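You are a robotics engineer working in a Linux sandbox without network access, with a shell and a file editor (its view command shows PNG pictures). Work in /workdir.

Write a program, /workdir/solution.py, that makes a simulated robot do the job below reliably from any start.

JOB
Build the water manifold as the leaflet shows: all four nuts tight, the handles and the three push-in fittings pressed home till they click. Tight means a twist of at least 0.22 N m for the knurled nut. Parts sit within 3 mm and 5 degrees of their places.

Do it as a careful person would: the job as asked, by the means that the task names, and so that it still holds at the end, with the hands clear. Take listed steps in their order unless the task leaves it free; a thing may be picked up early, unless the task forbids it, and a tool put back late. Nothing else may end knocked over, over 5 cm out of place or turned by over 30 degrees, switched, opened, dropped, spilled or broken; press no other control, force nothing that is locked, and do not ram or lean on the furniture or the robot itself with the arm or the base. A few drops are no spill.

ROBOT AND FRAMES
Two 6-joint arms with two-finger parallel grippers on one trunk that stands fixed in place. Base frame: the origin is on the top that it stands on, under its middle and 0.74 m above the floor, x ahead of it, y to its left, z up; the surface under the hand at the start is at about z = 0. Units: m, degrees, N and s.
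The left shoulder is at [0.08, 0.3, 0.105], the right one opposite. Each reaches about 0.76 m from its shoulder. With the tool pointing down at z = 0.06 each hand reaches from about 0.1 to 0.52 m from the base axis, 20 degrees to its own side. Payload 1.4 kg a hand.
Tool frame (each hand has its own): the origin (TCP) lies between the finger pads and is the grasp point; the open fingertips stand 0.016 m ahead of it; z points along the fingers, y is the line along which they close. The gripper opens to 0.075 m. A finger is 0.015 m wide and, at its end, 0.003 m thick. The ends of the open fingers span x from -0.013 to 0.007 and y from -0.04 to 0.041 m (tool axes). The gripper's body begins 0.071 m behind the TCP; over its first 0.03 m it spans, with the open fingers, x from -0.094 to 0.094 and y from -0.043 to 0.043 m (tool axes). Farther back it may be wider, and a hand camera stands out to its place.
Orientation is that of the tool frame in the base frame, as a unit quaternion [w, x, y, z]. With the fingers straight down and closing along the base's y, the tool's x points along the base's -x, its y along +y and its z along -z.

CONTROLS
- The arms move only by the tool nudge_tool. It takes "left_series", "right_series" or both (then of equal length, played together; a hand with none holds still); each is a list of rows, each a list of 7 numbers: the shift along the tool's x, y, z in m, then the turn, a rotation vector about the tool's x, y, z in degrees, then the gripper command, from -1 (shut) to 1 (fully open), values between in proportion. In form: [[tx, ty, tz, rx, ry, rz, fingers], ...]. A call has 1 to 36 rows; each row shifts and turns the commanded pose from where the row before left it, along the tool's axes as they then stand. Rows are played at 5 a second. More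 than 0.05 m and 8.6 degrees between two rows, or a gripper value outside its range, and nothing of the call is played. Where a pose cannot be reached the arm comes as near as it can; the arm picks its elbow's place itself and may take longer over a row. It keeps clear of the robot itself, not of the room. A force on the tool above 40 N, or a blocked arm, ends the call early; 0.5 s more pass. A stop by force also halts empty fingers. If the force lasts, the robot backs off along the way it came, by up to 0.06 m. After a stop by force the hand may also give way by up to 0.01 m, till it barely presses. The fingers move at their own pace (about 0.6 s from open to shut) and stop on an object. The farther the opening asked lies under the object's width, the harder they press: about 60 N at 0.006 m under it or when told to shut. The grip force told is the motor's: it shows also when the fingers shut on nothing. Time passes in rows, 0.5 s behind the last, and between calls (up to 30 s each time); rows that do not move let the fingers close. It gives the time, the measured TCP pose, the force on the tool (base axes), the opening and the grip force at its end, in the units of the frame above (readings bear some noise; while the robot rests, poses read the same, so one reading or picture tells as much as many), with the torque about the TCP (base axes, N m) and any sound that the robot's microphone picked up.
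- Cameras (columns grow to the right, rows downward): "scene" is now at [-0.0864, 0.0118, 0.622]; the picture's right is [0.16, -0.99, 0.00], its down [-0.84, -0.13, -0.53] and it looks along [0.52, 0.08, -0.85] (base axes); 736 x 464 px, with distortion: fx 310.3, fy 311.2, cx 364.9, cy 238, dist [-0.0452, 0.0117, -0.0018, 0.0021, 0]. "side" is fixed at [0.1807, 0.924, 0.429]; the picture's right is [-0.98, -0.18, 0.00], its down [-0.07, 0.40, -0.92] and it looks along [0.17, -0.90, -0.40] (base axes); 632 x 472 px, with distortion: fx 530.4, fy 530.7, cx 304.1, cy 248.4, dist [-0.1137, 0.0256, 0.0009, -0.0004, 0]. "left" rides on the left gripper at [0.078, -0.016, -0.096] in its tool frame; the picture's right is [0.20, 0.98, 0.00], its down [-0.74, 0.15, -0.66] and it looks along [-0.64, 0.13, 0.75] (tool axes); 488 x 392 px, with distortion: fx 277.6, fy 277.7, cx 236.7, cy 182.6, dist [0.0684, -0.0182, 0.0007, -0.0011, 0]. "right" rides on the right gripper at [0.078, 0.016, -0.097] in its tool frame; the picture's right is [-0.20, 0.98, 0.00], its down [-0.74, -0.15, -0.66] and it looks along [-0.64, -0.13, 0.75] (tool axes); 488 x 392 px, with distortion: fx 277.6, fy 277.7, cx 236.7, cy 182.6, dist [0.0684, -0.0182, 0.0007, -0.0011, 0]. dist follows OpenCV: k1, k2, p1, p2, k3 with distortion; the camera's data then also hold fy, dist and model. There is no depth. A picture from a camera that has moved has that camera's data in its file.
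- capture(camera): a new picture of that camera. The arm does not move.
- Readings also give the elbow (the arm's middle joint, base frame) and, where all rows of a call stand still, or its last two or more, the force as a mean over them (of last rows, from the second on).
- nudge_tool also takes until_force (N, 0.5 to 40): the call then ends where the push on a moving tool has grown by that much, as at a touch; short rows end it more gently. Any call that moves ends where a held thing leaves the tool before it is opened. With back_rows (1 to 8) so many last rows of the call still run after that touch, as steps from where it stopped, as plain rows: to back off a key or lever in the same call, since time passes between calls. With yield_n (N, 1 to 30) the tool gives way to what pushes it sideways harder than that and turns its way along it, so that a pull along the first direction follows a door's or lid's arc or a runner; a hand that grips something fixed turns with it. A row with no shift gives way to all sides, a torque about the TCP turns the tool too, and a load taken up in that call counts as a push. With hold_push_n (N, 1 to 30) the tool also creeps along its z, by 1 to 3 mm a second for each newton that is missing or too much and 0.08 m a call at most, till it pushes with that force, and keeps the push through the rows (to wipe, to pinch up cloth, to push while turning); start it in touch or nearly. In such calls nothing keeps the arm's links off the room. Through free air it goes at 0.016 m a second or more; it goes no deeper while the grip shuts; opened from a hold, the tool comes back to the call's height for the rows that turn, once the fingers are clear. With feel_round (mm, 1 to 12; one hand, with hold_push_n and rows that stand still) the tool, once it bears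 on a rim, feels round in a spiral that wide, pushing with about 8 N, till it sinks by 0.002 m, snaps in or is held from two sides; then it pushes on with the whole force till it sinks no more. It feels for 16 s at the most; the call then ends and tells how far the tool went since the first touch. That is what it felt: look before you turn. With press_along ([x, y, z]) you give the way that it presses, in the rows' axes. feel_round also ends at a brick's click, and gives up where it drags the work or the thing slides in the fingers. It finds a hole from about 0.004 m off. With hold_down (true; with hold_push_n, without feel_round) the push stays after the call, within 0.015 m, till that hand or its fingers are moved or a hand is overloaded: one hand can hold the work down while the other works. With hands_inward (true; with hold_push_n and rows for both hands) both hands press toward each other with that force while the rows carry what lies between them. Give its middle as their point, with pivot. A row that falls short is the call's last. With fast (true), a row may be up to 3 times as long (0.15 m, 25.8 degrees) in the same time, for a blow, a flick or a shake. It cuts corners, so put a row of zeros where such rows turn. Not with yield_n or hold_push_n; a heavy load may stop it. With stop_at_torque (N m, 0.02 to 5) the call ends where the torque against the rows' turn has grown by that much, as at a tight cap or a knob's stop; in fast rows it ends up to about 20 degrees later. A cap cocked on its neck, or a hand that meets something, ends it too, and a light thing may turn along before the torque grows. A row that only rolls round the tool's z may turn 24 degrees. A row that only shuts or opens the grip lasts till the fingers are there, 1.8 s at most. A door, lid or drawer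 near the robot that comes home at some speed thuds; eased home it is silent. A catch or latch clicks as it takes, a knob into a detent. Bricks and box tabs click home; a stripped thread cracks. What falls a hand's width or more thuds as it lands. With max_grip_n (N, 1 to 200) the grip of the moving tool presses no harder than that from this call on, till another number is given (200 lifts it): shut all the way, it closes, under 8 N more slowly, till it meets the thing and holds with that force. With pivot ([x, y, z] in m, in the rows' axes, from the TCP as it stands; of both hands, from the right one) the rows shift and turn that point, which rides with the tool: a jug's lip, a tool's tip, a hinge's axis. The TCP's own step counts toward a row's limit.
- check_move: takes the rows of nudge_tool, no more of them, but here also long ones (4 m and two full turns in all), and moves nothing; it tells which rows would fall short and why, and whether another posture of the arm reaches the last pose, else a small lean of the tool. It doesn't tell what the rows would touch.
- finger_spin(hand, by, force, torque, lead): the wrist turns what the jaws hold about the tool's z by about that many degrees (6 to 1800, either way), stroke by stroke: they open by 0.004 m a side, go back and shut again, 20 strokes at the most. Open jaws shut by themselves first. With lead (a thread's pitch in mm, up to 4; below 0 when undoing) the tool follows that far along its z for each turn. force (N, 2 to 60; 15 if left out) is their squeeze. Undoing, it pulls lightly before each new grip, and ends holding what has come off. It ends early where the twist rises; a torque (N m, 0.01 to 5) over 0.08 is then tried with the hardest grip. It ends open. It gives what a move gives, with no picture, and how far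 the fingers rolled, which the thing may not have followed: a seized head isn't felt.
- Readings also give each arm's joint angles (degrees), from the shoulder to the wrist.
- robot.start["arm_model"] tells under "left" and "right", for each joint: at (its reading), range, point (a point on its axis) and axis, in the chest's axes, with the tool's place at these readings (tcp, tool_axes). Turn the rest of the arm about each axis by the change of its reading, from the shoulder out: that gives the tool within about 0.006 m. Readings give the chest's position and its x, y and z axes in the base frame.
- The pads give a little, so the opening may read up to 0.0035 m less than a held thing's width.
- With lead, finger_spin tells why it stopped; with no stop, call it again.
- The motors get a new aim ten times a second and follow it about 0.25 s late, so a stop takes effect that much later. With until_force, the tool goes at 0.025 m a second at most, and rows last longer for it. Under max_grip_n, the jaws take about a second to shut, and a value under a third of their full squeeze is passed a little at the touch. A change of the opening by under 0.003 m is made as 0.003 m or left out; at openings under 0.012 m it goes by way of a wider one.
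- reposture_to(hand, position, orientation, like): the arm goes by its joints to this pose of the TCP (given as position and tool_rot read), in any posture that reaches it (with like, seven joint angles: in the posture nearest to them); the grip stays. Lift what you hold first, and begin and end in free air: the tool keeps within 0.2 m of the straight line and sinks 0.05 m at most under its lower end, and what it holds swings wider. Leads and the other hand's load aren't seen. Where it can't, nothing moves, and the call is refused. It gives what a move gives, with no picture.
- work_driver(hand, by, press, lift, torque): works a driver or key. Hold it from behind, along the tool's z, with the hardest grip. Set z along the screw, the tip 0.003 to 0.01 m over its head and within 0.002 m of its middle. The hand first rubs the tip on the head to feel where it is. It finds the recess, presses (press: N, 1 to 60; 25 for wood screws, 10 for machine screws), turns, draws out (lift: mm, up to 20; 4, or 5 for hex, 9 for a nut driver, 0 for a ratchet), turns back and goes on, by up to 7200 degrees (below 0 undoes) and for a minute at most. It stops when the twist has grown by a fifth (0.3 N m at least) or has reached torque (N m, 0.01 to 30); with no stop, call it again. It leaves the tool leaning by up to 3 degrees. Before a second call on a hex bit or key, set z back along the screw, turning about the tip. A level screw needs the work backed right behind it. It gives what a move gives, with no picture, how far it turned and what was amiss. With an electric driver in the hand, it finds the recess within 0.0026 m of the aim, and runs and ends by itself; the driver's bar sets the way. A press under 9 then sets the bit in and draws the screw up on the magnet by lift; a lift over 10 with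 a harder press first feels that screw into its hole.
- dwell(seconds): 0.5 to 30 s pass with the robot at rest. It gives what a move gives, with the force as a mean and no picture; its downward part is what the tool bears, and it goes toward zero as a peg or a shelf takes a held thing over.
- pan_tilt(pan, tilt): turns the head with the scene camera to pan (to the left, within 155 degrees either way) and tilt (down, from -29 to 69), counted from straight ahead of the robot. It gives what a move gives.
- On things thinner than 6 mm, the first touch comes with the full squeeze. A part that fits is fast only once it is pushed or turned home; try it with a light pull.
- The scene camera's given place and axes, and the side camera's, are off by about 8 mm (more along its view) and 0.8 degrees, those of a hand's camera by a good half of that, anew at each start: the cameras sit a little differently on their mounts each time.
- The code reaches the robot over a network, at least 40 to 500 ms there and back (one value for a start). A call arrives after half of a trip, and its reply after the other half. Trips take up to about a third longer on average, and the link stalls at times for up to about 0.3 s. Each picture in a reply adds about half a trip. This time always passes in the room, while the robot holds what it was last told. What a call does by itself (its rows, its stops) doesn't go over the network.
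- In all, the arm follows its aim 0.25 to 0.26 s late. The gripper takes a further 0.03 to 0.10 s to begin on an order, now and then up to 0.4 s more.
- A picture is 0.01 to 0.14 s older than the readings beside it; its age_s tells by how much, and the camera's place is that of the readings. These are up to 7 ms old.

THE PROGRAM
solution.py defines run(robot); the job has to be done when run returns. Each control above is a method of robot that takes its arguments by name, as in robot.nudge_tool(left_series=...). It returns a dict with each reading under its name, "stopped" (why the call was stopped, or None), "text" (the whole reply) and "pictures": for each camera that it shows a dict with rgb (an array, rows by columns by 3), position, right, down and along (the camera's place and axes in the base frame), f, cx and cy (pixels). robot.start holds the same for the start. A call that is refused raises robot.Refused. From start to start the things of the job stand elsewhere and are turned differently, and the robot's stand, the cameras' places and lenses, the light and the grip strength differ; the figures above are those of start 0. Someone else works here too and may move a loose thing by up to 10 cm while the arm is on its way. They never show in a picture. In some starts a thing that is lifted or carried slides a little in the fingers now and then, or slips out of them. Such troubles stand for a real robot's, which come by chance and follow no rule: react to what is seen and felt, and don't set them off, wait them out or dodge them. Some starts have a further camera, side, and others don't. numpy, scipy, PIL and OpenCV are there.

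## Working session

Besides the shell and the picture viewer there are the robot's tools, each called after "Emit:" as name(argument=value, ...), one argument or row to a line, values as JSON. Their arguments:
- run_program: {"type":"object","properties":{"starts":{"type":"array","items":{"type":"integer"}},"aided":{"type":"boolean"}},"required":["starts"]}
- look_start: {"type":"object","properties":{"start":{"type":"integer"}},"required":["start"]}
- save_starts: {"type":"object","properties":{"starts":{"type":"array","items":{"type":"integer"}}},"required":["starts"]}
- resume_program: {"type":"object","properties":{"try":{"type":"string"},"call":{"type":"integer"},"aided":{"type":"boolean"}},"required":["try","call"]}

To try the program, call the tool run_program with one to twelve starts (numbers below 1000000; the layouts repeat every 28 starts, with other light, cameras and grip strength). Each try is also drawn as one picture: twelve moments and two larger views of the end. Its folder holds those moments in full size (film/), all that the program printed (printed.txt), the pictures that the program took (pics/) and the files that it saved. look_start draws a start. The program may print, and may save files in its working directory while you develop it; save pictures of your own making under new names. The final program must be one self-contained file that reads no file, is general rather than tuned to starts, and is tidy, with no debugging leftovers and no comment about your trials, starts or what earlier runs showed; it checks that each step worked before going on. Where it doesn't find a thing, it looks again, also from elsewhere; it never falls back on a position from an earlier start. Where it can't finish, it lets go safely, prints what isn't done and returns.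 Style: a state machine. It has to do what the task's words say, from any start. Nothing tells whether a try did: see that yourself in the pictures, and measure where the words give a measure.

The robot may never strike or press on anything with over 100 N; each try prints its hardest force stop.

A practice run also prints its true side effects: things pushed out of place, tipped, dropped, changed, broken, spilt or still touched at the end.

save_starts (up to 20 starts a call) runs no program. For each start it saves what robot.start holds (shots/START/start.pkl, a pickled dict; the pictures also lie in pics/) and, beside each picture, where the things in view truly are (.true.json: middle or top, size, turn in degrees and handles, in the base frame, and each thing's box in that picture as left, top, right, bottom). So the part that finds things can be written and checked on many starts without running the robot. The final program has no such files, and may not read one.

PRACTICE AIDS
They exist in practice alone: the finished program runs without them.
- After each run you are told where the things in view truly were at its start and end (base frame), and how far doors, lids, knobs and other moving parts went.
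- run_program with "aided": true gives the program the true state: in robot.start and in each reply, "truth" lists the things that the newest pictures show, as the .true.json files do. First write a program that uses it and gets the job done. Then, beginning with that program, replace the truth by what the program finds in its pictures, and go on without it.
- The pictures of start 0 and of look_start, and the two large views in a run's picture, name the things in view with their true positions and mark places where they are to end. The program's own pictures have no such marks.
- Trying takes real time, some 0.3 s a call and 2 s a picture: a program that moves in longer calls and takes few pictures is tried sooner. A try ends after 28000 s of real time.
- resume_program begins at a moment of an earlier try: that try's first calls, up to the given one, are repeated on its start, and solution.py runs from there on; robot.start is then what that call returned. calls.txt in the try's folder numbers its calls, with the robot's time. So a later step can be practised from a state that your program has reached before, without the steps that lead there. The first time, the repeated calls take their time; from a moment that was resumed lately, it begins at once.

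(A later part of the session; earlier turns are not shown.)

```bash
cd /workdir && cat src/80_job.py
```

```text
# ---------------------------------------------------------------------------- the job

class Job:
    """The state machine. Each state does one step, checks it, and returns the next state."""
    PATIENCE = 7                    # troubles over one slot before the job is given up
    TIGHT = 0.22                    # N m
    PRESSES = (14, 22, 30, 36)      # N, tried in turn until a part clicks

    def __init__(self, robot):
        self.robot = robot
        self.cell = Cell(robot)
        self.planner = Planner(self.cell)
        self.arm = self.cell.arms[0]
        self.slot = self.cell.slots[0]
        self.errand = Errand()
        self.yaw = 0.0              # heading of the hand where it now works
        self.stroke = None          # swivels where the strokes on a nut begin and end
        self.running_twist = 0.0    # what the twist reads while a nut runs freely
        self.calibrated = []

    def run(self):
        state = self.survey
        while state:
            say('STATE', state.__name__, self.arm.name, self.slot, 't', max(arm.reply['t'] for arm in self.cell.arms))  #D
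            try:
                state = state()
            except (Trouble, self.robot.Refused) as trouble:
                print("%s, %s: %s" % (self.slot, state.__name__, trouble))
                say('TROUBLE', trouble)  #D
                self.slot.troubles += 1
                state = self.recover if self.slot.troubles <= self.PATIENCE else self.give_up

    # -- getting to know the place

    def survey(self):
        """Looks the bench over from the head, with the arms out of the way."""
        cell = self.cell
        for arm in cell.arms:
            cell.park(arm)
        located = False
        for pan, tilt in ((-3, 58), (-35, 52), (35, 56), (0, 40), (0, 69)):
            picture, camera = cell.overlook(pan, tilt)
            if cell.locate_board(picture, camera):
                view = Overview(picture, (-150, -650), (820, 650), 3.0)
                cell.review(picture, camera, cell.loose(), cell.FAR_SLACK)
                cell.discover(view, camera, cell.FAR_SLACK)
                cell.bench, located = cell.bench if located else view, True
                if cell.missing(self.slot.kind) <= 0:
                    break
        if not located:
            raise Trouble("the manifold is not in sight")
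        return self.calibrate

    def calibrate(self):
        """Learns each arm's errors from its camera's pictures of its own fingers and of the board."""
        cell = self.cell
        for arm in cell.arms:
            if arm in self.calibrated:
                continue
            self.arm, good = arm, 0
            views = ((280, 0, 0, 75), (250, -20, 25, 50), (240, 20, -30, 30), (230, 0, 0, 60), (260, -30, 0, 40))
            for distance, swivel, roll, jaws in views:
                tool = self.planner.viewpoint(arm, carry(cell.board(), [0, 0, 50]), distance, swivel * arm.side, roll)
                if tool is not None and good < 3:
                    arm.jaws = jaws
                    cell.go(arm, tool)
                    picture = arm.capture()
                    cell.sight_fingers(arm, picture)
                    good += cell.sight_board(cell.hide_hand(arm, picture), arm.camera).accepted
            say(arm.name, *[cell.belief[arm.name, k] for k in ('offsets', 'sag', 'stand', 'mount')], cell.belief['board'])  #D
            if good < 2:
                raise Trouble("the %s hand's camera does not show the board" % arm.name)
            self.calibrated.append(arm)
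        return self.choose

    def comb(self):
        """Seeks a part that the head does not see with the hands' cameras, from the likeliest place outward."""
        cell, kind = self.cell, self.slot.kind
        hints = [place for missed, place in cell.misses if missed is kind]
        hints = hints or [cell.belief[part][:2] for part in cell.parts if part.kind is kind] or [cell.board()[:2, 3]]
        grid = np.array(list(itertools.product(range(-560, 561, 140), range(-560, 561, 140), [0]))) + [*hints[-1], 0]
        local = carry(inverse(cell.board()), grid)
        grid = grid[(local[:, 0] > -260) & (local[:, 0] < 380) & (np.abs(local[:, 1]) < 580)]
        for point in sorted(grid, key=lambda point: norm(point[:2] - hints[-1])):
            arms = sorted(cell.arms, key=lambda arm: abs(norm(point - foot_of(arm.side)) - 380))
            for arm, swivel in itertools.product(arms, (0, 50, -50)):
                tool = self.planner.viewpoint(arm, point, 270, swivel)
                if tool is not None:
                    self.arm, arm.jaws = arm, WIDEST
                    cell.go(arm, tool)
                    cell.discover_near(arm, cell.look(arm), point)
                    break
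            if cell.loose(kind):
                return self.choose
        self.slot.troubles += 2
        raise Trouble("no %s is in sight" % kind.name)

    def choose(self):
        if self.arm.load:
            return self.carry
        waiting = [slot for slot in self.cell.slots if not slot.done]
        if not waiting:
            return self.finish
        waiting = [slot for slot in waiting if slot.kind is waiting[0].kind]
        self.slot = max(waiting, key=lambda slot: slot.part is not None)
        if self.slot.part:
            return self.revisit
        if not self.cell.loose(self.slot.kind):
            return self.comb
        self.errand = self.planner.errand(waiting)
        self.arm, self.slot = self.errand.arm, self.errand.slot
        say('errand', self.errand.cost, self.arm.name, self.errand.pitch, self.cell.place(self.errand.part), self.slot, self.errand.stopover)  #D
        return self.approach

    # -- taking a part

    def grasp_pose(self, share):
        """The tool round the errand's part, or a share of the way up to where it is clear of it."""
        part = self.errand.part
        tool = pose(self.cell.place(part), rz(self.yaw)) @ inverse(part.kind.hold(self.errand.pitch))
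        return part.kind.over(tool, share)

    def part_shows(self):
        """Checks the errand's part and its neighbours in the hand's picture."""
        cell, arm, part = self.cell, self.arm, self.errand.part
        picture, place = cell.look(arm), cell.place(part)
        shows = bool(cell.review(picture, arm.camera, [part], cell.PART_SLACK))
        if not shows and part in cell.parts:
            cell.forget(part)
        if not shows:
            cell.discover_near(arm, picture, place)
        return shows

    def approach(self):
        cell, arm, part = self.cell, self.arm, self.errand.part
        _, self.yaw = self.planner.on_bench(arm, part, part.kind.hold(self.errand.pitch), cell.place(part))
        arm.jaws = WIDEST
        cell.go(arm, self.grasp_pose(1))
        if self.part_shows():
            return self.grasp
        return self.survey if cell.missing(part.kind) > 0 else self.choose

    def grasp(self):
        cell, arm, part = self.cell, self.arm, self.errand.part
        arm.jaws = part.kind.width + 16
        arm.settle(self.grasp_pose(1), 0.7)
        arm.glide(self.grasp_pose(0.2), 6)
        if not self.part_shows():
            raise Trouble("the part is gone from under the hand")
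        for vigour in (0.3, 0.4, 0.5):
            arm.settle(self.grasp_pose(0), vigour)
            error = unscrew(inverse(arm.tool()) @ self.grasp_pose(0))
            say('  grasp err', error)  #D
            if (np.abs(error[:3]) < [1.2, 2.0, 2.0]).all():
                break
        hold = inverse(arm.tool()) @ pose(cell.place(part), rz(self.yaw))
        hold[1, 3] = 0
        arm.set_jaws(0, max_grip_n=200)
        arm.take(part, hold)
        st(arm, 'gripped')  #D
        arm.check_load()
        arm.glide(part.kind.over(arm.tool(), 1), 5)
        arm.check_load()
        return self.carry

    # -- putting it in its place

    def carry(self):
        cell, arm = self.cell, self.arm
        if self.errand.stopover is not None:
            return self.set_down
        _, self.yaw = self.planner.on_board(arm, self.slot, arm.hold())
        if self.yaw is None:
            return self.set_down
        cell.go(arm, self.slot_pose(self.slot.kind.entry + 14))
        arm.check_load()
        return self.align

    def slot_pose(self, height):
        """The tool when its load stands upright over the slot, with its lower end at this height."""
        return pose(self.cell.above(self.slot, height), rz(self.yaw)) @ inverse(self.arm.hold())

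    def align(self):
        arm, entry = self.arm, self.slot.kind.entry
        for attempt in range(7):
            height = entry + (5 if attempt else 10)
            arm.settle(self.slot_pose(height), 0.6 if attempt else 1.0)
            arm.check_load()
            self.cell.look_at_board(arm)
            error = (arm.tool() @ arm.hold())[:2, 3] - self.cell.above(self.slot, 0)[:2]
            say('  align', error, 'hold', unscrew(arm.hold() @ inverse(self.slot.kind.hold(self.errand.pitch)))); tru(self.cell, arm)  #D
            if attempt and norm(error) < 0.5 + 0.1 * attempt:
                return self.insert
        raise Trouble("the hand does not come to rest over the place")

    def insert(self):
        """Lowers the part into its guide and on to its seat, with a shake where it sticks."""
        arm, kind = self.arm, self.slot.kind
        for height in (kind.entry - 8, kind.home - 3):
            arm.glide(self.slot_pose(height), 2)
            st(arm, 'down %.0f' % height)  #D
            for vigour in (0.5, 1.0):
                if arm.load_height() > max(height, kind.home) + 3.5:
                    arm.settle(self.slot_pose(height), vigour, free=False)
                    st(arm, 'shaken')  #D
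            arm.check_load()
            if arm.load_height() > max(height, kind.home) + 4.5:
                raise Trouble("the part does not go down")
        return self.press if kind.clicks else self.release

    def press(self):
        arm, joints = self.arm, self.arm.joints
        for force in self.PRESSES:
            arm.bear(joints, force)
            st(arm, 'pressed %d' % force); tru(self.cell, arm)  #D
            if "snap" in arm.sounds:
                break
        arm.bear(joints, 0)
        st(arm, 'eased')  #D
        if "snap" not in arm.sounds:
            raise Trouble("the part does not click")
        return self.release

    def release(self):
        arm, slot = self.arm, self.slot
        arm.relax()
        slot.part, arm.load = arm.load, None
        slot.part.home = pose([slot.x, slot.y, slot.kind.home])
        arm.set_jaws(slot.kind.width + 12)
        arm.withdraw(slot.kind.clearance)
        arm.set_jaws(WIDEST)
        return self.inspect

    def revisit(self):
        """Takes a hand back to where it can see the slot."""
        point = self.cell.above(self.slot, self.slot.kind.home + 20)
        for arm in sorted(self.cell.arms, key=lambda arm: norm(foot_of(arm.side) - point)):
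            for distance in (190, 220, 250):
                tool = self.planner.viewpoint(arm, point, distance)
                if tool is not None:
                    self.arm, arm.jaws = arm, WIDEST
                    self.cell.go(arm, tool)
                    return self.inspect
        raise Trouble("no hand can get a view of the place")

    def inspect(self):
        cell, slot = self.cell, self.slot
        offset = cell.sight_fitted(cell.look_at_board(self.arm), slot.part)
        tru(cell, at=cell.place(slot.part))  #D
        if offset is None:
            cell.forget(slot.part)
            slot.part = None
            raise Trouble("the part is not in its place")
        if slot.kind is NUT:
            return self.reach_nut
        slot.done = True
        return self.choose

    def set_down(self):
        """Stands the load on a free place of the bench."""
        cell, arm, part = self.cell, self.arm, self.arm.load
        near = arm.tool()[:3, 3] if self.errand.stopover is None else self.errand.stopover
        cell.sight_load(arm, arm.capture())
        for place in sorted(self.planner.free_places(part), key=lambda place: norm(place - near)):
            cost, yaw = self.planner.on_bench(arm, part, arm.hold(), place)
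            if cost < 4:
                break
        else:
            raise Trouble("there is no free place in reach")
        tool = pose(place, rz(yaw)) @ inverse(arm.hold())
        cell.go(arm, part.kind.over(tool, 1))
        arm.settle(shifted(tool, 10 * UP), 0.7)
        arm.glide(shifted(tool, -4 * UP), 2)
        arm.check_load()
        st(arm, 'set down')  #D
        arm.relax()
        cell.belief.put(part, [2, 2, 0], (arm.tool() @ arm.hold())[:3, 3] * [1, 1, 0])
        arm.load = None
        arm.set_jaws(part.kind.width + 16)
        arm.glide(part.kind.over(tool, 1), 5)
        return self.choose

    # -- screwing a nut tight

    def nut_pose(self, swivel, rise=0.0):
        return self.planner.round_nut(self.arm, self.slot, self.errand.pitch, swivel, rise)

    def swivel_to(self, swivel, rise=0.0, **options):
        """Turns the hand about the nut's axis."""
        arm = self.arm
        now = turn_vector(arm.aim[:3, :3] @ arm.aim_for(self.nut_pose(0))[:3, :3].T)[2]
        swivels = np.linspace(now, swivel, int(abs(swivel - now) / 7.5) + 2)
        aims = [arm.aim_for(self.nut_pose(one, rise)) for one in swivels[1:]]
        return arm.follow(arm.line_to(aims[0], 6.0) + aims[1:], **options)

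    def reach_nut(self):
        cell = self.cell
        arm, pitch, *self.stroke = self.planner.strokes(self.slot)
        say('strokes', arm.name, pitch, *self.stroke)  #D
        self.arm, self.errand = arm, Errand(0, arm, pitch, self.slot.part, self.slot)
        arm.jaws = WIDEST
        cell.go(arm, arm.tool(arm.raised(arm.posture(self.nut_pose(0)), 40)))
        cell.look_at_board(arm)
        arm.jaws = NUT.width + 18
        arm.settle(arm.tool(arm.raised(arm.posture(self.nut_pose(0)), 32)), 0.6)
        arm.glide(self.nut_pose(0), 5)
        cell.look_at_board(arm)
        return self.screw_down

    def screw_down(self):
        """Turns the nut stroke by stroke until it is seen to be down and the twist rises.
        The grip is so light that the fingers slip long before the thread could suffer."""
        arm, part, (begin, end) = self.arm, self.slot.part, self.stroke
        idle = 0
        while idle < 900:
            self.swivel_to(begin)
            arm.set_jaws(0, max_grip_n=22)
            stopped = self.swivel_to(end, -3, expect_stop=True, stop_at_torque=0.3)["stopped"]
            st(arm, 'stroke'); tru(self.cell, arm, only='nut')  #D
            self.running_twist = self.running_twist if stopped else arm.twist()
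            arm.set_jaws(NUT.width + 18)
            idle += begin - end
            if stopped or idle >= 650:
                self.swivel_to(0)
                offset = self.cell.sight_fitted(self.cell.look_at_board(arm), part)
                if offset is None:
                    raise Trouble("the nut does not show")
                part.home[2, 3] += offset[2]
                if stopped and part.home[2, 3] < NUT_TIGHT_Z + 2.5:
                    return self.tighten
                idle = 0 if offset[2] < -1.2 else idle
        return self.restart_thread

    def restart_thread(self):
        """A nut that does not go down is turned back until its thread can take anew."""
        begin, end = self.stroke
        for _ in range(2):
            self.swivel_to(end)
            self.arm.set_jaws(0, max_grip_n=45)
            self.swivel_to(begin, -3)
            self.arm.set_jaws(NUT.width + 18)
        self.swivel_to(0)
        raise Trouble("the nut does not go down")

    def tighten(self):
        """Turns on in small steps with a firmer grip until the twist is measured to be well past tight."""
        arm, (begin, end) = self.arm, self.stroke
        swivels = np.arange(min(begin, 30), end, -2.5)[:28]
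        self.swivel_to(swivels[0])
        arm.settle(self.nut_pose(swivels[0]), 0.4)
        arm.set_jaws(0, max_grip_n=38)
        proofs = 0
        for swivel in swivels[1:]:
            arm.follow([arm.aim_for(self.nut_pose(swivel))] * 3)
            st(arm, 'more %.0f' % swivel); tru(self.cell, arm, only='nut')  #D
            proofs += arm.twist() > 1.5 * self.TIGHT + np.clip(self.running_twist, 0.1, 0.25)
            if proofs == 2:
                self.slot.done = True
                break
        arm.relax()
        arm.set_jaws(NUT.width + 18)
        self.swivel_to(0)
        arm.withdraw(45)
        if not self.slot.done:
            raise Trouble("the nut does not take the twist")
        return self.choose

    # -- troubles, and the end

    def recover(self):
        """Gets the hand into free air and finds out anew how things stand."""
        arm = self.arm
        arm.relax()
        if arm.load and not arm.holds():
            self.cell.belief.put(arm.load, [0, 0, 0], arm.tool()[:3, 3])
            self.cell.forget(arm.load)
            arm.load = None
        if not arm.load:
            arm.set_jaws(max(arm.jaws, arm.opening + 12))
        arm.withdraw(45)
        return self.survey

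    def give_up(self):
        for step in (self.recover, self.set_down, self.finish):
            try:
                if step != self.set_down or self.arm.load:
                    step()
            except (Trouble, self.robot.Refused) as trouble:
                print("while letting go: %s" % trouble)
        print("Not done: " + ", ".join(str(slot) for slot in self.cell.slots if not slot.done))

    def finish(self):
        for arm in self.cell.arms:
            self.cell.park(arm)


def run(robot):
    Job(robot).run()
```

```bash
cd /workdir && cat src/00_head.py src/20_models.py src/40_kinematics.py src/50_belief.py
```

```text
"""Builds the water manifold: cartridges, packing rings, nuts, handles, push-in fittings.

Lengths are in millimetres and angles in degrees; a pose is a 4 x 4 matrix in the base frame.
"""
import itertools
from dataclasses import dataclass

import cv2
import numpy as np
from scipy.optimize import linear_sum_assignment
from scipy.spatial import ConvexHull
from scipy.spatial.transform import Rotation

# ---------------------------------------------------------------------------- poses

UP = np.array([0.0, 0.0, 1.0])
norm = np.linalg.norm


def rx(angle):
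    c, s = np.cos(np.radians(angle)), np.sin(np.radians(angle))
    return np.array([[1, 0, 0], [0, c, -s], [0, s, c]])


def ry(angle):
    c, s = np.cos(np.radians(angle)), np.sin(np.radians(angle))
    return np.array([[c, 0, s], [0, 1, 0], [-s, 0, c]])


def rz(angle):
    c, s = np.cos(np.radians(angle)), np.sin(np.radians(angle))
    return np.array([[c, -s, 0], [s, c, 0], [0, 0, 1]])


def turn(vector):
    return cv2.Rodrigues(np.radians(np.asarray(vector, float)))[0]


def turn_vector(matrix):
    return np.degrees(Rotation.from_matrix(matrix).as_rotvec())


def pose(place=(0, 0, 0), axes=None):
    result = np.eye(4)
    result[:3, 3] = place
    if axes is not None:
        result[:3, :3] = axes
    return result


def inverse(frame):
    return pose(-frame[:3, 3] @ frame[:3, :3], frame[:3, :3].T)


def carry(frame, points):
    return np.asarray(points) @ frame[:3, :3].T + frame[:3, 3]


def screw(six):
    return pose(six[:3], turn(six[3:]))


def unscrew(frame):
    return np.r_[frame[:3, 3], turn_vector(frame[:3, :3])]


def shifted(frame, shift):
    return pose(frame[:3, 3] + shift, frame[:3, :3])


def nudged(frame, six):
    """The frame shifted and turned about its own origin, along the base axes."""
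    return pose(frame[:3, 3] + six[:3], turn(six[3:]) @ frame[:3, :3])


def difference(frame, other):
    """What nudges the other frame onto the first."""
    return np.r_[frame[:3, 3] - other[:3, 3], turn_vector(frame[:3, :3] @ other[:3, :3].T)]


def bearing(vector):
    return float(np.degrees(np.arctan2(vector[1], vector[0])))


def angle_between(a, b):
    return float(np.degrees(np.arctan2(norm(np.cross(a, b)), np.dot(a, b))))


def ramp(value, low, high):
    return np.clip((value - low) / (high - low), 0, 1)


# ---------------------------------------------------------------------------- what the things look like

DECK = 18.0
ROW, SEAT, SOCKET = 45.0, 40.0, 112.0
PIPE_Z, SEAT_Z, SOCKET_Z = DECK + 21.3, DECK + 62.6, DECK + 55.0
COLLETS = {"vent": (ROW, SOCKET, 11.4, 6.75), "gauge": (ROW, -SOCKET, 9.85, 5.2), "arrester": (-ROW, -SOCKET, 12.85, 8.3)}


def block(low, high, look=None):
    corners = np.array(list(itertools.product(*zip(low, high))), float)
    return Solid(corners, look, corners)


def board_solids():
    """The bare manifold: x runs from the cold to the hot pipe, z = 0 is the bench."""
    solids = [block([-100, -160, 0], [100, 160, DECK])]
    for side, colour, label in ((1, "red", 11.05), (-1, "blue", -78.95)):
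        x = side * ROW
        pipe = pose([x, 0, PIPE_Z], rx(-90))
        solids.append(rod(12.3, -137, 137, "brass").at(pipe))
        solids.append(Solid([[label + a, SOCKET + b, DECK] for a in (-7.9, 7.9) for b in (-19.85, 19.85)], colour))
        for end in (-1, 1):
            solids.append(rod(14.1, end * 136.2, end * 155.7, colour).at(pipe))
            solids.append(block([x - 16.3, end * 78 - 4.9, DECK], [x + 16.3, end * 78 + 4.9, DECK + 35], colour))
            solids += placed([rod(7.5, 0, 27.5), rod(7.5, 27.5, 48, colour)],
                             pose([x, end * SEAT, DECK + 15.5], ry(90 * side)))
            solids += placed([rod(17.5, DECK + 6, DECK + 48), rod(14.3, DECK + 48, SEAT_Z),
                              disc(11.6, SEAT_Z, "dark"), disc(14.3, SEAT_Z, "any")], pose([x, end * SEAT, 0]))
    for x, y, outer, inner in COLLETS.values():
        solids += placed([rod(outer + 3, DECK + 6, SOCKET_Z - 5), disc(outer, SOCKET_Z, "grey"),
                          disc(inner, SOCKET_Z - 0.7, "not grey")], pose([x, y, 0]))
    return solids


BOARD = board_solids()
HOLDER = [rod(42, 0, 23)]
STEM_Z = SEAT_Z + 42


@dataclass(eq=False)
class Kind:
    """A sort of part, a body of revolution with z = 0 at its lower end."""
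    name: str
    solids: list
    cues: list          # what a search looks for: where, look, height, radius
    radius: float
    height: float
    width: float        # where it is gripped,
    band: tuple         # and between which heights
    entry: float        # height of its lower end where it meets its guide on the board,
    home: float         # where it is home,
    rest: float = 0.0   # and where it waits

    @property
    def clicks(self):
        return bool(self.rest) or self.name.endswith("handle")

    @property
    def clearance(self):
        """How far the fingers have to rise from their grip to be clear of it."""
        return max(self.height - self.band[0] + 12, 32)

    def over(self, tool, share):
        """The tool drawn back from its grip by a share of the clearance; straight up where there is a holder."""
        way = UP if self.rest else tool[:3, 2] / tool[2, 2]
        return shifted(tool, way * share * self.clearance)

    def balls(self):
        points = np.concatenate([solid.points[::5] for solid in self.solids if solid.planes is not None])
        return np.c_[points, np.zeros(len(points))]

    def hold(self, pitch):
        """Its pose in a tool of this pitch: the fingertips reach down to the lower edge of the band."""
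        axes, (low, high) = facing(0, pitch), self.band
        height = low - (axes @ [5, 0, 16])[2]
        middle, way = axes @ [-1, 0, 0] + UP * height, axes[:, 2]
        middle += way * ((low + high) / 2 - middle[2]) / way[2]
        return inverse(pose([-middle[0], 0, height], axes))


def handle(colour):
    return Kind(colour + " handle",
                [turned([(18.6, 0), (19.2, 18.5), (16.2, 22)], colour), disc(7, 22.6, "not " + colour)],
                [("top", colour, 21, 13), ("top", "not " + colour, 22, 2)], 19, 22, 38, (3, 18),
                STEM_Z, STEM_Z - 12.5)


CARTRIDGE = Kind("cartridge",
                 [rod(10.6, 0.4, 26, "brass"), rod(13.7, 26, 29, "brass"), rod(6.9, 29, 52.4, "any"),
                  turned([(5.4, 52.4), (5.4, 63.6), (4.15, 66)], "any"), disc(4.15, 66, "any")],
                 [("wall", "brass", 8, 11), ("wall", "brass", 18, 11), ("top", "not brass", 60, 2)],
                 14, 66, 14, (32, 52), SEAT_Z, STEM_Z - 66)
RING = Kind("ring", [rod(13.53, 1, 9, "any"), disc(13.53, 9, "not dark"), disc(7.3, 9, "dark")],
            [("top", "grey", 9, 10.5), ("hole", "light", 9, 10.5)], 13.5, 9, 27, (1.2, 9), STEM_Z, SEAT_Z + 3.5)
NUT = Kind("nut", [turned([(19.45, 0), (19.15, 27)], "any"), disc(19.05, 27, "any"), disc(7.33, 27, "dark")],
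           [("top", "grey", 27, 14), ("wall", "not dark", 18, 20), ("hole", "light", 27, 14)],
           20, 27, 40, (6, 27), STEM_Z, SEAT_Z - 0.3)
NUT_TIGHT_Z = SEAT_Z - 7.5
RED, BLUE = handle("red"), handle("blue")
GAUGE = Kind("gauge", [rod(5, 0, 35), rod(25, 35, 54.7, "dark"), disc(23.6, 54.7, "not dark")],
             [("top", "grey", 55, 16), ("top", "not dark", 55, 16), ("wall", "dark", 45, 25)],
             25, 55, 50, (35.5, 55), SOCKET_Z + 1, SOCKET_Z - 19, 3.5)
VENT = Kind("vent", [rod(6.6, 0, 30), rod(17, 30.4, 62, "any"), disc(17, 62, "any"), rod(5.9, 62, 72, "dark|not brass")],
            [("wall", "brass", 38, 17), ("wall", "brass", 52, 17), ("wall", "dark", 66, 6)],
            17, 72, 34, (36, 62), SOCKET_Z + 1, SOCKET_Z - 18, 2.5)
ARRESTER = Kind("arrester", [rod(8, 0, 30), turned([(13.8, 31), (13.8, 101), (9, 108)], "any"), disc(9, 108, "any")],
                [("wall", "copper", z, 14) for z in (42, 70, 96)],
                14, 108, 28, (45, 75), SOCKET_Z + 3, SOCKET_Z - 17, 7)
KINDS = (ARRESTER, GAUGE, VENT, CARTRIDGE, RED, BLUE, RING, NUT)

LEAFLET_WIDTH, LEAFLET_LENGTH, LEAFLET_LEAN = 424.0, 303.0, 30.0


def leaflet_solids():
    """The card on its stand: its foot lies along y and it leans toward +x."""
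    face = carry(pose(axes=ry(LEAFLET_LEAN)),
                 [[0, end * LEAFLET_WIDTH / 2, z] for end in (-1, 1) for z in (0, LEAFLET_LENGTH)])
    stand = np.r_[face, face * [1.6, 1, 0]]
    return [Solid(face, "any"), Solid(stand, coarse=stand)]


LEAFLET = leaflet_solids()


# ---------------------------------------------------------------------------- the robot's build

SIDES = {"left": -1, "right": 1}
LOW = np.array([-148.0, -88, 22, -88, 2, -118])
HIGH = np.array([173.0, 118, 175, 88, 178, 118])
SHOULDER, UPPER_ARM, FOREARM, FOREARM_BEND, WRIST = 20.0, 264.0, 252.2, 13.76, 74.0
TOOL = np.array([44.0, 0, 166.3])
WIDEST = 75.0


def foot_of(side):
    return np.array([60.0, -300 * side, 105])


def chain(side, q):
    """The frames at the first five joints, and the tool's."""
    steps = (pose(foot_of(side), rz(side * q[0])), pose([SHOULDER, 0, 0], ry(q[1])), pose(UPPER_ARM * UP, ry(q[2])),
             pose(ry(-FOREARM_BEND) @ UP * FOREARM, ry(q[3])),
             pose(WRIST * UP, rx(side * (q[4] - 90)) @ rz(side * q[5])), pose(TOOL))
    return list(itertools.accumulate(steps, np.matmul))


def joints_for(side, tool):
    """The joint angles that give a pose of the tool; beyond its length the arm comes out straight."""
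    wrist = carry(tool, -TOOL) - foot_of(side)
    axes = rz(-bearing(wrist)) @ tool[:3, :3]
    pitch = bearing([axes[2, 2], axes[0, 2]]) % 360
    axes = ry(-pitch) @ axes
    sway = bearing([axes[2, 2], -axes[1, 2]])
    roll = bearing((rx(-sway) @ axes)[:, 0])
    out, _, up = [norm(wrist[:2]) - SHOULDER, 0, wrist[2]] - WRIST * ry(pitch)[:, 2]
    cosine = max(-1, min(1, (out * out + up * up - UPPER_ARM ** 2 - FOREARM ** 2) / (2 * UPPER_ARM * FOREARM)))
    bend = np.arccos(cosine)
    lift = bearing([up, out]) - bearing([UPPER_ARM + FOREARM * cosine, FOREARM * np.sin(bend)])
    elbow = np.degrees(bend) + FOREARM_BEND
    return np.array([side * bearing(wrist), lift, elbow, pitch - lift - elbow, 90 + side * sway, side * roll])


def within_limits(q, margin=1.5):
    return (q > LOW + margin).all() and (q < HIGH - margin).all()


def weight_torques(side, frames):
    """About what the arm's weight asks of each joint, in N m."""
    at = [frame[:3, 3] for frame in frames]
    masses = np.array([1.3, 0.9, 0.45, 0.85])
    middles = np.array([(at[1] + at[2]) / 2, (at[2] + at[3]) / 2, (at[3] + at[4]) / 2, carry(frames[4], [6, 0, 54])])
    axes = [frames[1][:3, 1]] * 3 + [side * frames[3][:3, 0]]
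    torques = np.zeros(6)
    for joint, axis in enumerate(axes, 1):
        lever = masses[joint - 1:] @ (middles[joint - 1:] - at[joint])
        torques[joint] = 0.00981 * (lever[0] * axis[1] - lever[1] * axis[0])
    return torques


def facing(yaw, pitch, roll=0.0):
    """Tool axes: fingers down, then raised by the pitch to point toward the yaw."""
    return rz(yaw) @ ry(180 - pitch) @ rz(roll)


FINGER_EDGES = (
    np.array([[4.6, -25.2, -72.2], [5.9, -23.7, -49.3], [6.5, -7.6, -12.7], [7.3, -2.2, 13.0], [5.2, -0.5, 15.0],
              [-6.2, 0, 13.0], [-49.6, -2.5, -35.1]]),
    np.array([[-49.4, 1.8, -35.3], [-11.4, -0.6, 7.4], [4.4, -0.3, 16.5], [6.2, 2.2, 14.8], [6.1, 7.2, -12.4],
              [8.8, 25.0, -60.4]]))


def finger_edges(side, opening):
    edges = [edge + [0, sign * opening / 2, 0] for edge, sign in zip(FINGER_EDGES, (-1, 1))]
    return [Ridge((edge * [1, side, 1])[::side], "dark") for edge in edges]


def hand_solids(opening):
    """The pieces of the hand that its own camera sees, in the tool's frame."""
    tip = [[7, 0, 15], [-7, 0, 14], [7, 3, 14], [6.5, 8, -13], [6.5, 0, -13], [-31, 0, -13], [-28, 8, -13]]
    root = tip[3:] + [[-72, 0, -60], [-72, 25, -60], [6, 25, -49], [6, 25, -72], [6, 0, -72]]
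    pieces = [(np.array(piece) + [0, opening / 2, 0]) * [1, sign, 1] for piece in (tip, root) for sign in (-1, 1)]
    return [Solid(piece, coarse=piece) for piece in pieces] + [block([-94, -62, -100], [0, 62, -66])]


def hand_balls():
    """Balls (x, y, z, radius) that fill the shut hand, and the way each goes as it opens."""
    balls = []
    for z in (14, 6, -3, -13, -24, -37, -50, -62):
        radius = np.interp(-z, [-14, 13, 50], [2, 4, 12])
        back = np.interp(-z, [-14, 35, 60], [-10, -50, -94])
        for x in np.linspace(7 - radius, back + radius, int(2 - back // 14)):
            balls += [(x, sign * radius, z, radius, sign) for sign in (-1, 1)]
    balls += [(x, y, -88, 18, 0) for x in (-78, -44, -10) for y in (-28, 0, 28)]
    balls += [(-44, 0, z, 36, 0) for z in (-120, -155, -185)]
    balls += [(86, y, -106, 18, 0) for y in (-16, 16)] + [(x, 0, -116, 14, 0) for x in (10, 35, 60)]
    balls = np.array(balls, float)
    return balls[:, :4], np.outer(balls[:, 4], [0, 0.5, 0, 0])


HAND_BALLS, HAND_SPREAD = hand_balls()


def carry_balls(frame, balls):
    return np.c_[carry(frame, balls[:, :3]), balls[:, 3]]


def limb_balls(frames):
    at = [frame[:3, 3] for frame in frames[1:5]]
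    middles = np.r_[np.linspace(at[0], at[1], 5)[1:], np.linspace(at[1], at[2], 6)[1:], [at[3]]]
    return np.r_[np.c_[middles, np.full(len(middles), 42)], [[*carry(frames[3], [-45, 0, WRIST]), 40]]]


BASE = [rod(48, 0, 150), block([-42, -105, 0], [42, 105, 20])]
MAST = [rod(48, 0, 62), rod(38, 62, 108), rod(21, 0, 480).at(pose([6, 0, 80], ry(-18)))]


# ---------------------------------------------------------------------------- estimation

class Belief:
    """A Kalman filter over named blocks: the errors of arms and cameras, and the places of things."""

    def __init__(self):
        self.mean, self.covariance = np.zeros(0), np.zeros((0, 0))
        self.blocks, self.used = {}, set()

    def __getitem__(self, name):
        self.used.add(name)
        return self.mean[self.blocks[name]]

    def put(self, name, spread, mean=0.0):
        if name not in self.blocks:
            self.blocks[name] = len(self.mean) + np.arange(len(spread))
            self.mean, self.covariance = np.pad(self.mean, (0, len(spread))), np.pad(self.covariance, (0, len(spread)))
        self.fade(name, spread, 0.0)
        self.mean[self.blocks[name]] = mean

    def fade(self, name, spread, kept):
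        """Keeps only a share of what is known about a block that wanders round zero."""
        block = self.blocks[name]
        self.mean[block] *= kept
        self.covariance[block] *= kept
        self.covariance[:, block] *= kept
        self.loosen(name, np.sqrt(1 - kept * kept) * np.asarray(spread))

    def loosen(self, name, spread):
        block = self.blocks[name]
        self.covariance[block, block] += np.square(spread)

    def slopes(self, pose_of):
        """A pose that follows from the belief, and how each of the belief's numbers nudges it."""
        self.used = set()
        frame, slopes = pose_of(), np.zeros((6, len(self.mean)))
        for index in np.concatenate([self.blocks[name] for name in self.used]):
            self.mean[index] += 0.01
            slopes[:, index] = difference(pose_of(), frame) / 0.01
            self.mean[index] -= 0.01
        return frame, slopes

    def sight(self, picture, solids, view_of, slack, least, reach=40):
        """Seeks the solids where they are expected, and learns from it if enough of their outline shows.

        The slack is the error that a single sighting keeps, however sharp the picture.
        """
        view, slopes = self.slopes(view_of)
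        cross = self.covariance @ slopes.T
        prior = slopes @ cross + np.diag(np.square(slack))
        spread = picture.focal[0] * np.sqrt(np.linalg.eigvalsh(prior[:3, :3])[-1]) / norm(view[:3, 3])
        fits = [fit_outline(picture, solids, lambda v: nudged(view, v), prior, int(np.clip(3 * spread, 6, reach)),
                            start, spacing=2.0) for start in first_guesses(prior)]
        fit = max(fits, key=lambda one: one.share)
        fit.accepted = fit.share > least and fit.count > 10 and fit.outline.visible > 0.1
        self.trace = (picture, solids, nudged(view, fit.values), fit, float(fit.values @ np.linalg.solve(prior, fit.values)))  #D
        if fit.accepted:
            gain = cross @ np.linalg.inv(prior)
            self.mean += gain @ fit.values
            self.covariance += gain @ (fit.covariance - prior) @ gain.T
            self.covariance = (self.covariance + self.covariance.T) / 2
        return fit
```

```bash
cd /workdir && cat src/60_arm.py src/70_cell.py
```

```text
# ---------------------------------------------------------------------------- moving an arm

class Trouble(Exception):
    """A step did not go as planned."""


class Arm:
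    """One arm. Its readings are off, so poses are true ones, found through the belief."""
    PLAY = np.array([0.8, 0.8, 0.6, 0.17, 0.17, 0.2])
    SHAKE = np.array([0.75, 1.05, -1.05, 1.5, 1.5, 1.5])
    STIFFNESS = np.array([80, 80, 80, 10, 10, 10])      # N m for each radian

    def __init__(self, robot, belief, name):
        self.robot, self.belief, self.name, self.side = robot, belief, name, SIDES[name]
        belief.put((name, "offsets"), [0.8, 0.8, 0.7, 1.8, 2.2, 2.6])
        belief.put((name, "sag"), [0, 0.03, 0.05, 0.15, 0.8, 0], [0, 0.04, 0.05, 0.4, 1.2, 0])
        belief.put((name, "stand"), [1.5, 1.5, 1.0, 0.3, 0.6, 0.1])
        belief.put((name, "mount"), [3, 3, 3, 0.35, 0.35, 0.35])
        belief.put((name, "play"), self.PLAY)
        self.base = placed(BASE, pose(foot_of(self.side) * [1, 1, 0]))
        self.reply = robot.start
        self.aim = self.reading()
        self.joints = joints_for(self.side, self.aim)
        self.jaws = WIDEST
        self.nominal_mount = None
        self.load, self.nominal_hold = None, None
        self.sounds = ""            # what was heard since the load was taken

    # -- what is known

    def reading(self):
        w, x, y, z = self.reply[self.name + "_tool_rot"]
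        return pose(1000 * np.array(self.reply[self.name + "_position"]), Rotation.from_quat([x, y, z, w]).as_matrix())

    @property
    def opening(self):
        return 1000 * self.reply[self.name + "_opening"]

    def twist(self):
        """The torque about the vertical that stands against a clockwise turn, in N m."""
        return self.reply[self.name + "_torque"][2]

    def tool(self, joints=None):
        """Where the tool truly is when the joints read so."""
        joints, belief = self.joints if joints is None else joints, self.belief
        sag = belief[self.name, "sag"] * weight_torques(self.side, chain(self.side, joints))
        foot = pose(foot_of(self.side))
        stand = nudged(foot, belief[self.name, "stand"]) @ inverse(foot)
        tool = chain(self.side, joints + belief[self.name, "offsets"] + sag)[-1]
        return nudged(stand @ tool, belief[self.name, "play"])

    def mount(self):
        return nudged(self.nominal_mount, self.belief[self.name, "mount"])

    def camera(self):
        return self.tool() @ self.mount()

    def hold(self):
        """The pose of the load in the tool's frame."""
        return screw(self.belief[self.name, "hold"]) @ self.nominal_hold

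    def take(self, part, hold, spread=(1, 1, 0.8, 1.5, 1.5, 0.1)):
        self.load, self.nominal_hold, self.sounds = part, hold, ""
        self.belief.put((self.name, "hold"), spread)

    def holds(self):
        return -4.5 < self.opening - self.load.kind.width < 2.5

    def check_load(self):
        if not self.holds():
            raise Trouble("the fingers, %.0f mm apart, do not hold the %s" % (self.opening, self.load.kind.name))

    def load_height(self):
        return (self.tool() @ self.hold())[2, 3]

    def room(self, joints, obstacles, opening, load=None):
        """How far the arm, the hand and a part held in it stay from the obstacles."""
        hand = [HAND_BALLS + opening * HAND_SPREAD] + ([carry_balls(self.hold(), load.kind.balls())] if load else [])
        hand = carry_balls(self.tool(joints), np.concatenate(hand))
        pairs = (np.r_[hand, limb_balls(chain(self.side, joints))], obstacles), (hand, self.base)
        return min(float((gaps(balls[:, :3], solids) - balls[:, 3]).min()) for balls, solids in pairs)

    def solve(self, target, margin=1.5, rounds=3):
        """The readings at which the tool is truly at the target, or None out of reach."""
        joints = joints_for(self.side, target)
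        for _ in range(rounds):
            joints = joints_for(self.side, target @ inverse(self.tool(joints)) @ chain(self.side, joints)[-1])
        return joints if within_limits(joints, margin) else None

    def posture(self, target):
        joints = self.solve(target, 0.3)
        if joints is None:
            raise Trouble("a pose is out of reach")
        return joints

    def raised(self, joints, lift, pull=0.0):
        """A posture so much higher and nearer, with the fingers pitched up as far as that needs, or None."""
        outward = rz(self.side * joints[0])
        for pitch in range(0, 41, 4):
            change = np.r_[outward @ [-pull, 0, lift], -pitch * outward[:, 1]]
            found = joints_for(self.side, nudged(chain(self.side, joints)[-1], change))
            if within_limits(found, 1.0):
                return found
        return None

    def heading(self, place):
        return bearing(place[:2] - foot_of(self.side)[:2])

    # -- orders

    def note(self, reply):
        """Takes in the readings of a reply. The aim is known to lie within the joints' friction of them."""
        self.reply, before = reply, self.joints
        self.sounds += "".join(line for line in reply["text"].splitlines() if line.startswith("heard"))
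        self.joints = joints_for(self.side, self.reading())
        self.belief.fade((self.name, "play"), self.PLAY, 0.93 * np.exp(-np.abs(self.joints - before).max() / 60))
        if "measured one" in (reply["stopped"] or "") or "out of reach" in reply["text"]:
            self.aim = self.reading()

    def follow(self, aims, expect_stop=False, **options):
        """Plays aims that are given as the readings would be."""
        for first in range(0, len(aims), 36):
            stretch = [self.aim, *aims[first:first + 36]]
            steps = [unscrew(inverse(before) @ after) for before, after in itertools.pairwise(stretch)]
            jaws = np.clip(2 * self.jaws / WIDEST - 1, -1, 1)
            rows = [np.r_[step[:3] / 1000, step[3:], jaws].tolist() for step in steps]
            reply = self.robot.nudge_tool(**{self.name + "_series": rows}, **options)
            self.aim = stretch[-1]
            self.note(reply)
            if "out of reach" in self.reply["text"]:
                raise Trouble("the %s arm fell short of its aim" % self.name)
            if self.reply["stopped"]:
                if expect_stop:
                    break
                raise Trouble(self.reply["stopped"])
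        return self.reply

    def anchor(self, friction=0.6):
        """In free air the aim lies within the joints' friction of the readings: this keeps it from drifting."""
        if norm(difference(self.reading(), self.aim)[:3]) > 5 + 8 * friction: say('  lag', friction, difference(self.reading(), self.aim))  #D
        if norm(difference(self.reading(), self.aim)[:3]) > 11 + 15 * friction:
            raise Trouble("something holds the %s hand up" % self.name)
        aimed = joints_for(self.side, self.aim)
        self.aim = chain(self.side, np.clip(aimed, self.joints - friction, self.joints + friction))[-1]

    def swing(self, route):
        """Goes through postures, straight in the joints, with a gentle start and end."""
        aims, start = [], joints_for(self.side, self.aim)
        for end in route:
            way = np.abs(end - start)
            count = int(2 + max(way[:3].sum() / 3.0, way[3:].sum() / 4.0, (way[0] + way[4:].sum() + abs(sum((end - start)[1:4]))) / 5.0))
            for share in (1 - np.cos(np.linspace(0, np.pi, count + 1)[1:])) / 2:
                aims.append(chain(self.side, start + share * (end - start))[-1])
            start = end
        self.follow(aims)
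        self.anchor()

    def aim_for(self, target):
        return self.aim_at(self.posture(target))

    def aim_at(self, joints):
        return chain(self.side, np.clip(joints, LOW + 0.3, HIGH - 0.3))[-1]

    def line_to(self, aim, step):
        way = difference(aim, self.aim)
        count = int(1 + max(norm(way[:3]) / step, norm(way[3:]) / 5))
        line = [nudged(self.aim, way * (row + 1) / count) for row in range(count)]
        return [self.aim_at(joints_for(self.side, aim)) for aim in line]

    def glide(self, target, step=12.0, **options):
        """Goes to a true pose in a straight line."""
        return self.follow(self.line_to(self.aim_for(target), step), **options)

    def settle(self, target, vigour=1.0, free=True):
        """Goes to a true pose with a fading shake, which frees the joints from their friction."""
        aim = self.aim_for(target)
        joints = joints_for(self.side, aim)
        shakes = [self.aim_at(joints + self.SHAKE * vigour * (1 - row / 8) * (-1) ** row) for row in range(8)]
        self.follow(self.line_to(aim, 12.0) + shakes + [aim] * 2)
        if free:
            self.anchor(0.05)

    def bear(self, joints, force):
        """Bears down with a force (N) on what holds the arm at these joints. Each joint is aimed beyond its
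        place by its share of the load, which keeps the tool from tilting."""
        height = chain(self.side, joints)[-1][2, 3]
        levers = np.degrees([chain(self.side, joints + 0.01 * unit)[-1][2, 3] - height for unit in np.eye(6)]) / 10
        self.follow(self.line_to(self.aim_at(joints - np.degrees(force * levers / self.STIFFNESS)), 4.0))

    def relax(self):
        """Brings the aim to where the tool is, so that it presses on nothing."""
        for _ in range(3):
            if norm(difference(self.reading(), self.aim)) > 3:
                self.follow(self.line_to(self.aim_at(self.joints), 6.0), expect_stop=True)

    def withdraw(self, height):
        joints = self.raised(self.joints, height + 4)
        if joints is not None:
            self.follow(self.line_to(self.aim_at(joints), 5.0))

    def set_jaws(self, opening, **options):
        self.jaws = opening
        return self.follow([self.aim] * 3, **options)

    def capture(self):
        picture = Picture(self.robot.capture(camera=self.name)["pictures"][self.name])
        if self.nominal_mount is None:
            self.nominal_mount = inverse(self.reading()) @ picture.given
        return picture


# ---------------------------------------------------------------------------- the work place

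@dataclass(eq=False)
class Part:
    kind: Kind
    home: np.ndarray = None     # its pose on the board, once it is there


@dataclass(eq=False)
class Slot:
    """A place on the board that takes one part."""
    kind: Kind
    x: float
    y: float
    part: Part = None
    done: bool = False
    troubles: int = 0

    def __str__(self):
        return "%s (%s pipe, %s)" % (self.kind.name, "hot" if self.x > 0 else "cold", "left" if self.y > 0 else "right")


def build_order():
    seats = [(x, y) for x in (ROW, -ROW) for y in (SEAT, -SEAT)]
    slots = [Slot(kind, x, y) for kind in (CARTRIDGE, RING, NUT) for x, y in seats]
    slots += [Slot(RED if x > 0 else BLUE, x, y) for x, y in seats]
    return slots + [Slot(kind, *COLLETS[kind.name][:2]) for kind in (VENT, GAUGE, ARRESTER)]


class Cell:
    """The bench with all that is on it, and the ways of the arms across it."""
    BOARD_SLACK = (0.15, 0.15, 0.3, 0.12, 0.12, 0.08)
    PART_SLACK = (0.15, 0.15, 0.8, 1.0, 1.0, 1.0)
    FAR_SLACK = (1.5, 1.5, 3.0, 0.2, 0.2, 0.2)

    def __init__(self, robot):
        self.robot, self.belief = robot, Belief()
        self.arms = [Arm(robot, self.belief, name) for name in SIDES]
        self.belief.put("scene", [8, 8, 14, 0.7, 0.7, 0.7])
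        self.slots = build_order()
        self.parts, self.holders, self.leaflet = [], {}, []
        self.misses = []        # kinds and places where a close look showed no such part
        self.bench = None       # the latest overview from the head

    # -- where things are

    def board(self):
        return on_bench(self.belief["board"])

    def frame(self, part):
        if part.home is not None:
            return self.board() @ part.home
        return pose(self.belief[part])

    def place(self, part):
        return self.frame(part)[:3, 3]

    def above(self, slot, height):
        return carry(self.board(), [slot.x, slot.y, height])

    def stack(self, slot):
        return [other.part for other in self.slots if (other.x, other.y) == (slot.x, slot.y)]

    def standing(self):
        return [part for part in self.parts if all(part is not arm.load for arm in self.arms)]

    def loose(self, kind=None):
        return [part for part in self.standing() if part.home is None and kind in (None, part.kind)]

    def missing(self, kind):
        return sum(slot.kind is kind for slot in self.slots) - sum(part.kind is kind for part in self.parts)

    def scenery(self, without=()):
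        solids = MAST + self.leaflet + (placed(BOARD, self.board()) if "board" in self.belief.blocks else [])
        for part in self.standing():
            if part not in without:
                solids += placed(part.kind.solids, self.frame(part))
        return [solid.unsought() for solid in solids if solid.planes is not None]

    def obstacles(self, arm, without=()):
        """What an arm has to keep clear of while the other one is parked."""
        other = pose(foot_of(-arm.side) * [1, 1, 0])
        holders = [solid for place in self.holders.values() for solid in placed(HOLDER, pose([*place[:2], 0]))]
        return self.scenery(without) + holders + placed(BASE + [rod(60, 0, 420)], other)

    # -- seeing

    def sight_part(self, picture, camera, part, slack=PART_SLACK, least=0.45):
        others = placed(self.scenery([part]), inverse(self.frame(part)))
        fit = self.belief.sight(picture, part.kind.solids + others, lambda: inverse(camera()) @ self.frame(part),
                                slack, least)
        debug_sight(self, part.kind.name)  #D
        picture.camera = camera()
        if part.kind.rest and fit.accepted:
            self.holders[part.kind] = self.place(part)
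        return fit

    def sight_board(self, picture, camera, slack=BOARD_SLACK):
        fitted = [solid.unsought() for part in self.standing() if part.home is not None
                  for solid in placed(part.kind.solids, part.home)]
        fit = self.belief.sight(picture, BOARD + fitted, lambda: inverse(camera()) @ self.board(), slack, 0.48, 60)
        debug_sight(self, "board")  #D
        picture.camera = camera()
        return fit

    def sight_fingers(self, arm, picture):
        fit = self.belief.sight(picture, finger_edges(arm.side, arm.opening), lambda: inverse(arm.mount()),
                                (0.3, 0.3, 0.3, 0.1, 0.1, 0.1), 0.3, 24)
        debug_sight(self, "fingers")  #D
        return fit

    def sight_load(self, arm, picture):
        """Finds how the load sits in the fingers, also if it has slid."""
        solids = arm.load.kind.solids + placed(hand_solids(arm.opening), inverse(arm.hold()))
        slide = np.array([3.0, 0.4, 3.0, 1.0, 7.0, 0.1])
        wide = fit_outline(picture, solids, lambda v: inverse(arm.mount()) @ screw(v) @ arm.hold(),
                           np.diag(slide ** 2), reach=24, spacing=2.0)
        say('  wide', wide.share, wide.values)  #D
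        if wide.share > 0.45 and norm(wide.values[[0, 2, 4]] / slide[[0, 2, 4]]) > 0.7:
            arm.take(arm.load, screw(wide.values) @ arm.hold(), slide)
        self.belief.loosen((arm.name, "hold"), [0.4, 0.1, 0.3, 0.3, 0.8, 0])
        fit = self.belief.sight(picture, solids, lambda: inverse(arm.mount()) @ arm.hold(),
                                (0.1, 0.1, 0.5, 0.4, 0.4, 0.4), 0.4, 20)
        debug_sight(self, "load")  #D
        return fit

    def sight_fitted(self, picture, part):
        """How a part on the board stands off its home: a shift and a turn, or None if it does not show."""
        view, frame = inverse(picture.camera), self.frame(part)
        solids = part.kind.solids + placed(self.scenery([part]), inverse(frame))
        fit = fit_outline(picture, solids, lambda v: view @ nudged(frame, v),
                          np.diag([0.5, 0.5, 4, 1.5, 1.5, 0.1]) ** 2, reach=18, spacing=2.0)
        say('  fitted', part.kind.name, fit.share, fit.values, frame[2, 3] + fit.values[2])  #D
        return fit.values if fit.share > 0.42 else None

    def hide_hand(self, arm, picture):
        picture.camera = arm.mount()
        picture.hide(hand_solids(arm.opening) + (placed(arm.load.kind.solids, arm.hold()) if arm.load else []))
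        picture.camera = arm.camera()
        return picture

    def look(self, arm):
        return self.hide_hand(arm, arm.capture())

    def look_at_board(self, arm):
        """A picture from the hand, which is then known relative to the board and to its load."""
        picture = arm.capture()
        if arm.load and not self.sight_load(arm, picture).accepted:
            raise Trouble("the %s does not show in the fingers" % arm.load.kind.name)
        self.hide_hand(arm, picture)
        for drift in ([0.3, 0.3, 0.1], [4, 4, 1.4]):
            self.belief.loosen("board", drift)
            if self.sight_board(picture, arm.camera).accepted:
                return picture
        raise Trouble("the board is not where it was")

    def overlook(self, pan, tilt):
        """A picture from the head, and a function that gives its camera's true pose."""
        self.robot.pan_tilt(pan=float(pan), tilt=float(tilt))
        picture = Picture(self.robot.capture(camera="scene")["pictures"]["scene"])

        def camera():
            return picture.given @ screw(self.belief["scene"])

        picture.camera = camera()
        return picture, camera

    def locate_board(self, picture, camera):
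        """Finds the board and the leaflet in a picture from the head. Tells whether both are known."""
        if "board" not in self.belief.blocks or not self.sight_board(picture, camera, self.FAR_SLACK).accepted:
            found = find_board(picture)
            if found is None:
                return False
            self.belief.put("board", [15, 15, 2], found)
            self.sight_board(picture, camera, self.FAR_SLACK)
        found = find_leaflet(picture, self.belief["board"])
        if found is not None:
            self.leaflet = placed(LEAFLET, on_bench(found))
        return bool(self.leaflet)

    def review(self, picture, camera, parts, slack):
        """Checks loose parts against a picture and forgets those that are gone. Gives those that show."""
        seen = []
        for part in parts:
            fit = self.sight_part(picture, camera, part, slack)
            if fit.accepted:
                seen.append(part)
            elif fit.outline.visible > 0.55:
                self.forget(part)
        return seen

    def forget(self, part):
        say('  forget', part.kind.name, self.place(part))  #D
        self.misses.append((part.kind, self.place(part)[:2]))
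        self.parts.remove(part)

    def discover(self, view, camera, slack):
        """Adds the missing parts that an overview shows."""
        picture = view.picture
        picture.hide(placed(BOARD, self.board()), 1)
        for part in self.standing():
            picture.hide(placed(part.kind.solids, self.frame(part)), 1)
        for kind in KINDS:
            if self.missing(kind) > 0:
                hidden = picture.hidden.copy()
                places = view.find(kind, self.scenery(), self.missing(kind), 0.45)
                hidden, picture.hidden = picture.hidden, hidden
                for place in places:
                    part = Part(kind)
                    self.parts.append(part)
                    self.belief.put(part, [12, 12, 2 if kind.rest else 0], [*place, kind.rest])
                    self.sight_part(picture, camera, part, slack, 0.3)
                    say('  found', kind.name, self.place(part))  #D
                picture.hidden = hidden

    def discover_near(self, arm, picture, place):
        self.discover(Overview(picture, place[:2] - 170, place[:2] + 170, 2.0), arm.camera, self.PART_SLACK)

    # -- going

    def detours(self, arm, joints):
        """The posture, and higher and more folded ones near it."""
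        ways = ((40, 0), (80, 0), (60, 50), (120, 30), (100, 110), (170, 70), (150, 190), (110, -110))
        return [joints] + [raised for way in ways if (raised := arm.raised(joints, *way)) is not None]

    def travel(self, arm, goal, margin=22.0):
        """Takes the arm to a posture by the shortest detour that keeps clear of everything."""
        obstacles = self.obstacles(arm) + [block([-900, -900, 0], [900, 900, 30])]
        opening = max(arm.opening, arm.jaws)
        ends = [(chain(arm.side, end)[-1][:3, 3], arm.room(end, obstacles, opening, arm.load))
                for end in (arm.joints, goal)]

        def lack(start, end):
            worst = 0.0
            for joints in np.linspace(start, end, int(2 + np.abs(end - start).max() / 2.5)):
                at = chain(arm.side, joints)[-1][:3, 3]
                needed = min(margin, *(room - 2 + 0.12 * max(norm(at - place) - 40, 0) for place, room in ends))
                worst = max(worst, needed - arm.room(joints, obstacles, opening, arm.load))
            return worst

        def length(route):
            return (np.abs(np.diff([arm.joints, *route], axis=0)) * [1, 1, 1, 0.5, 0.3, 0.1]).sum()

        outs = [(out, lack(arm.joints, out)) for out in self.detours(arm, arm.joints)]
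        backs = [(back, lack(back, goal)) for back in self.detours(arm, goal)]
        routes = [([out, back, goal], max(first, last)) for out, first in outs for back, last in backs]
        best, least = None, 12.0
        for route, short in sorted(routes, key=lambda one: length(one[0])):
            short = max(short, lack(*route[:2])) if short < least else short
            if short < least:
                best, least = route, short
        if best is None:
            raise Trouble("no clear way for the %s arm" % arm.name)
        if least > 0: say('  travel lack', least, [e[1] for e in ends])  #D
        arm.swing(best)

    def park(self, arm):
        parked = joints_for(arm.side, pose([60, -550 * arm.side, 200], facing(-90 * arm.side, 15)))
        if np.abs(arm.joints - parked).max() > 3:
            self.travel(arm, parked)

    def go(self, arm, target):
        """Takes a hand to a pose in free air, with the other arm out of the way."""
        for other in self.arms:
            if other is not arm:
                self.park(other)
        self.travel(arm, arm.posture(target))
```

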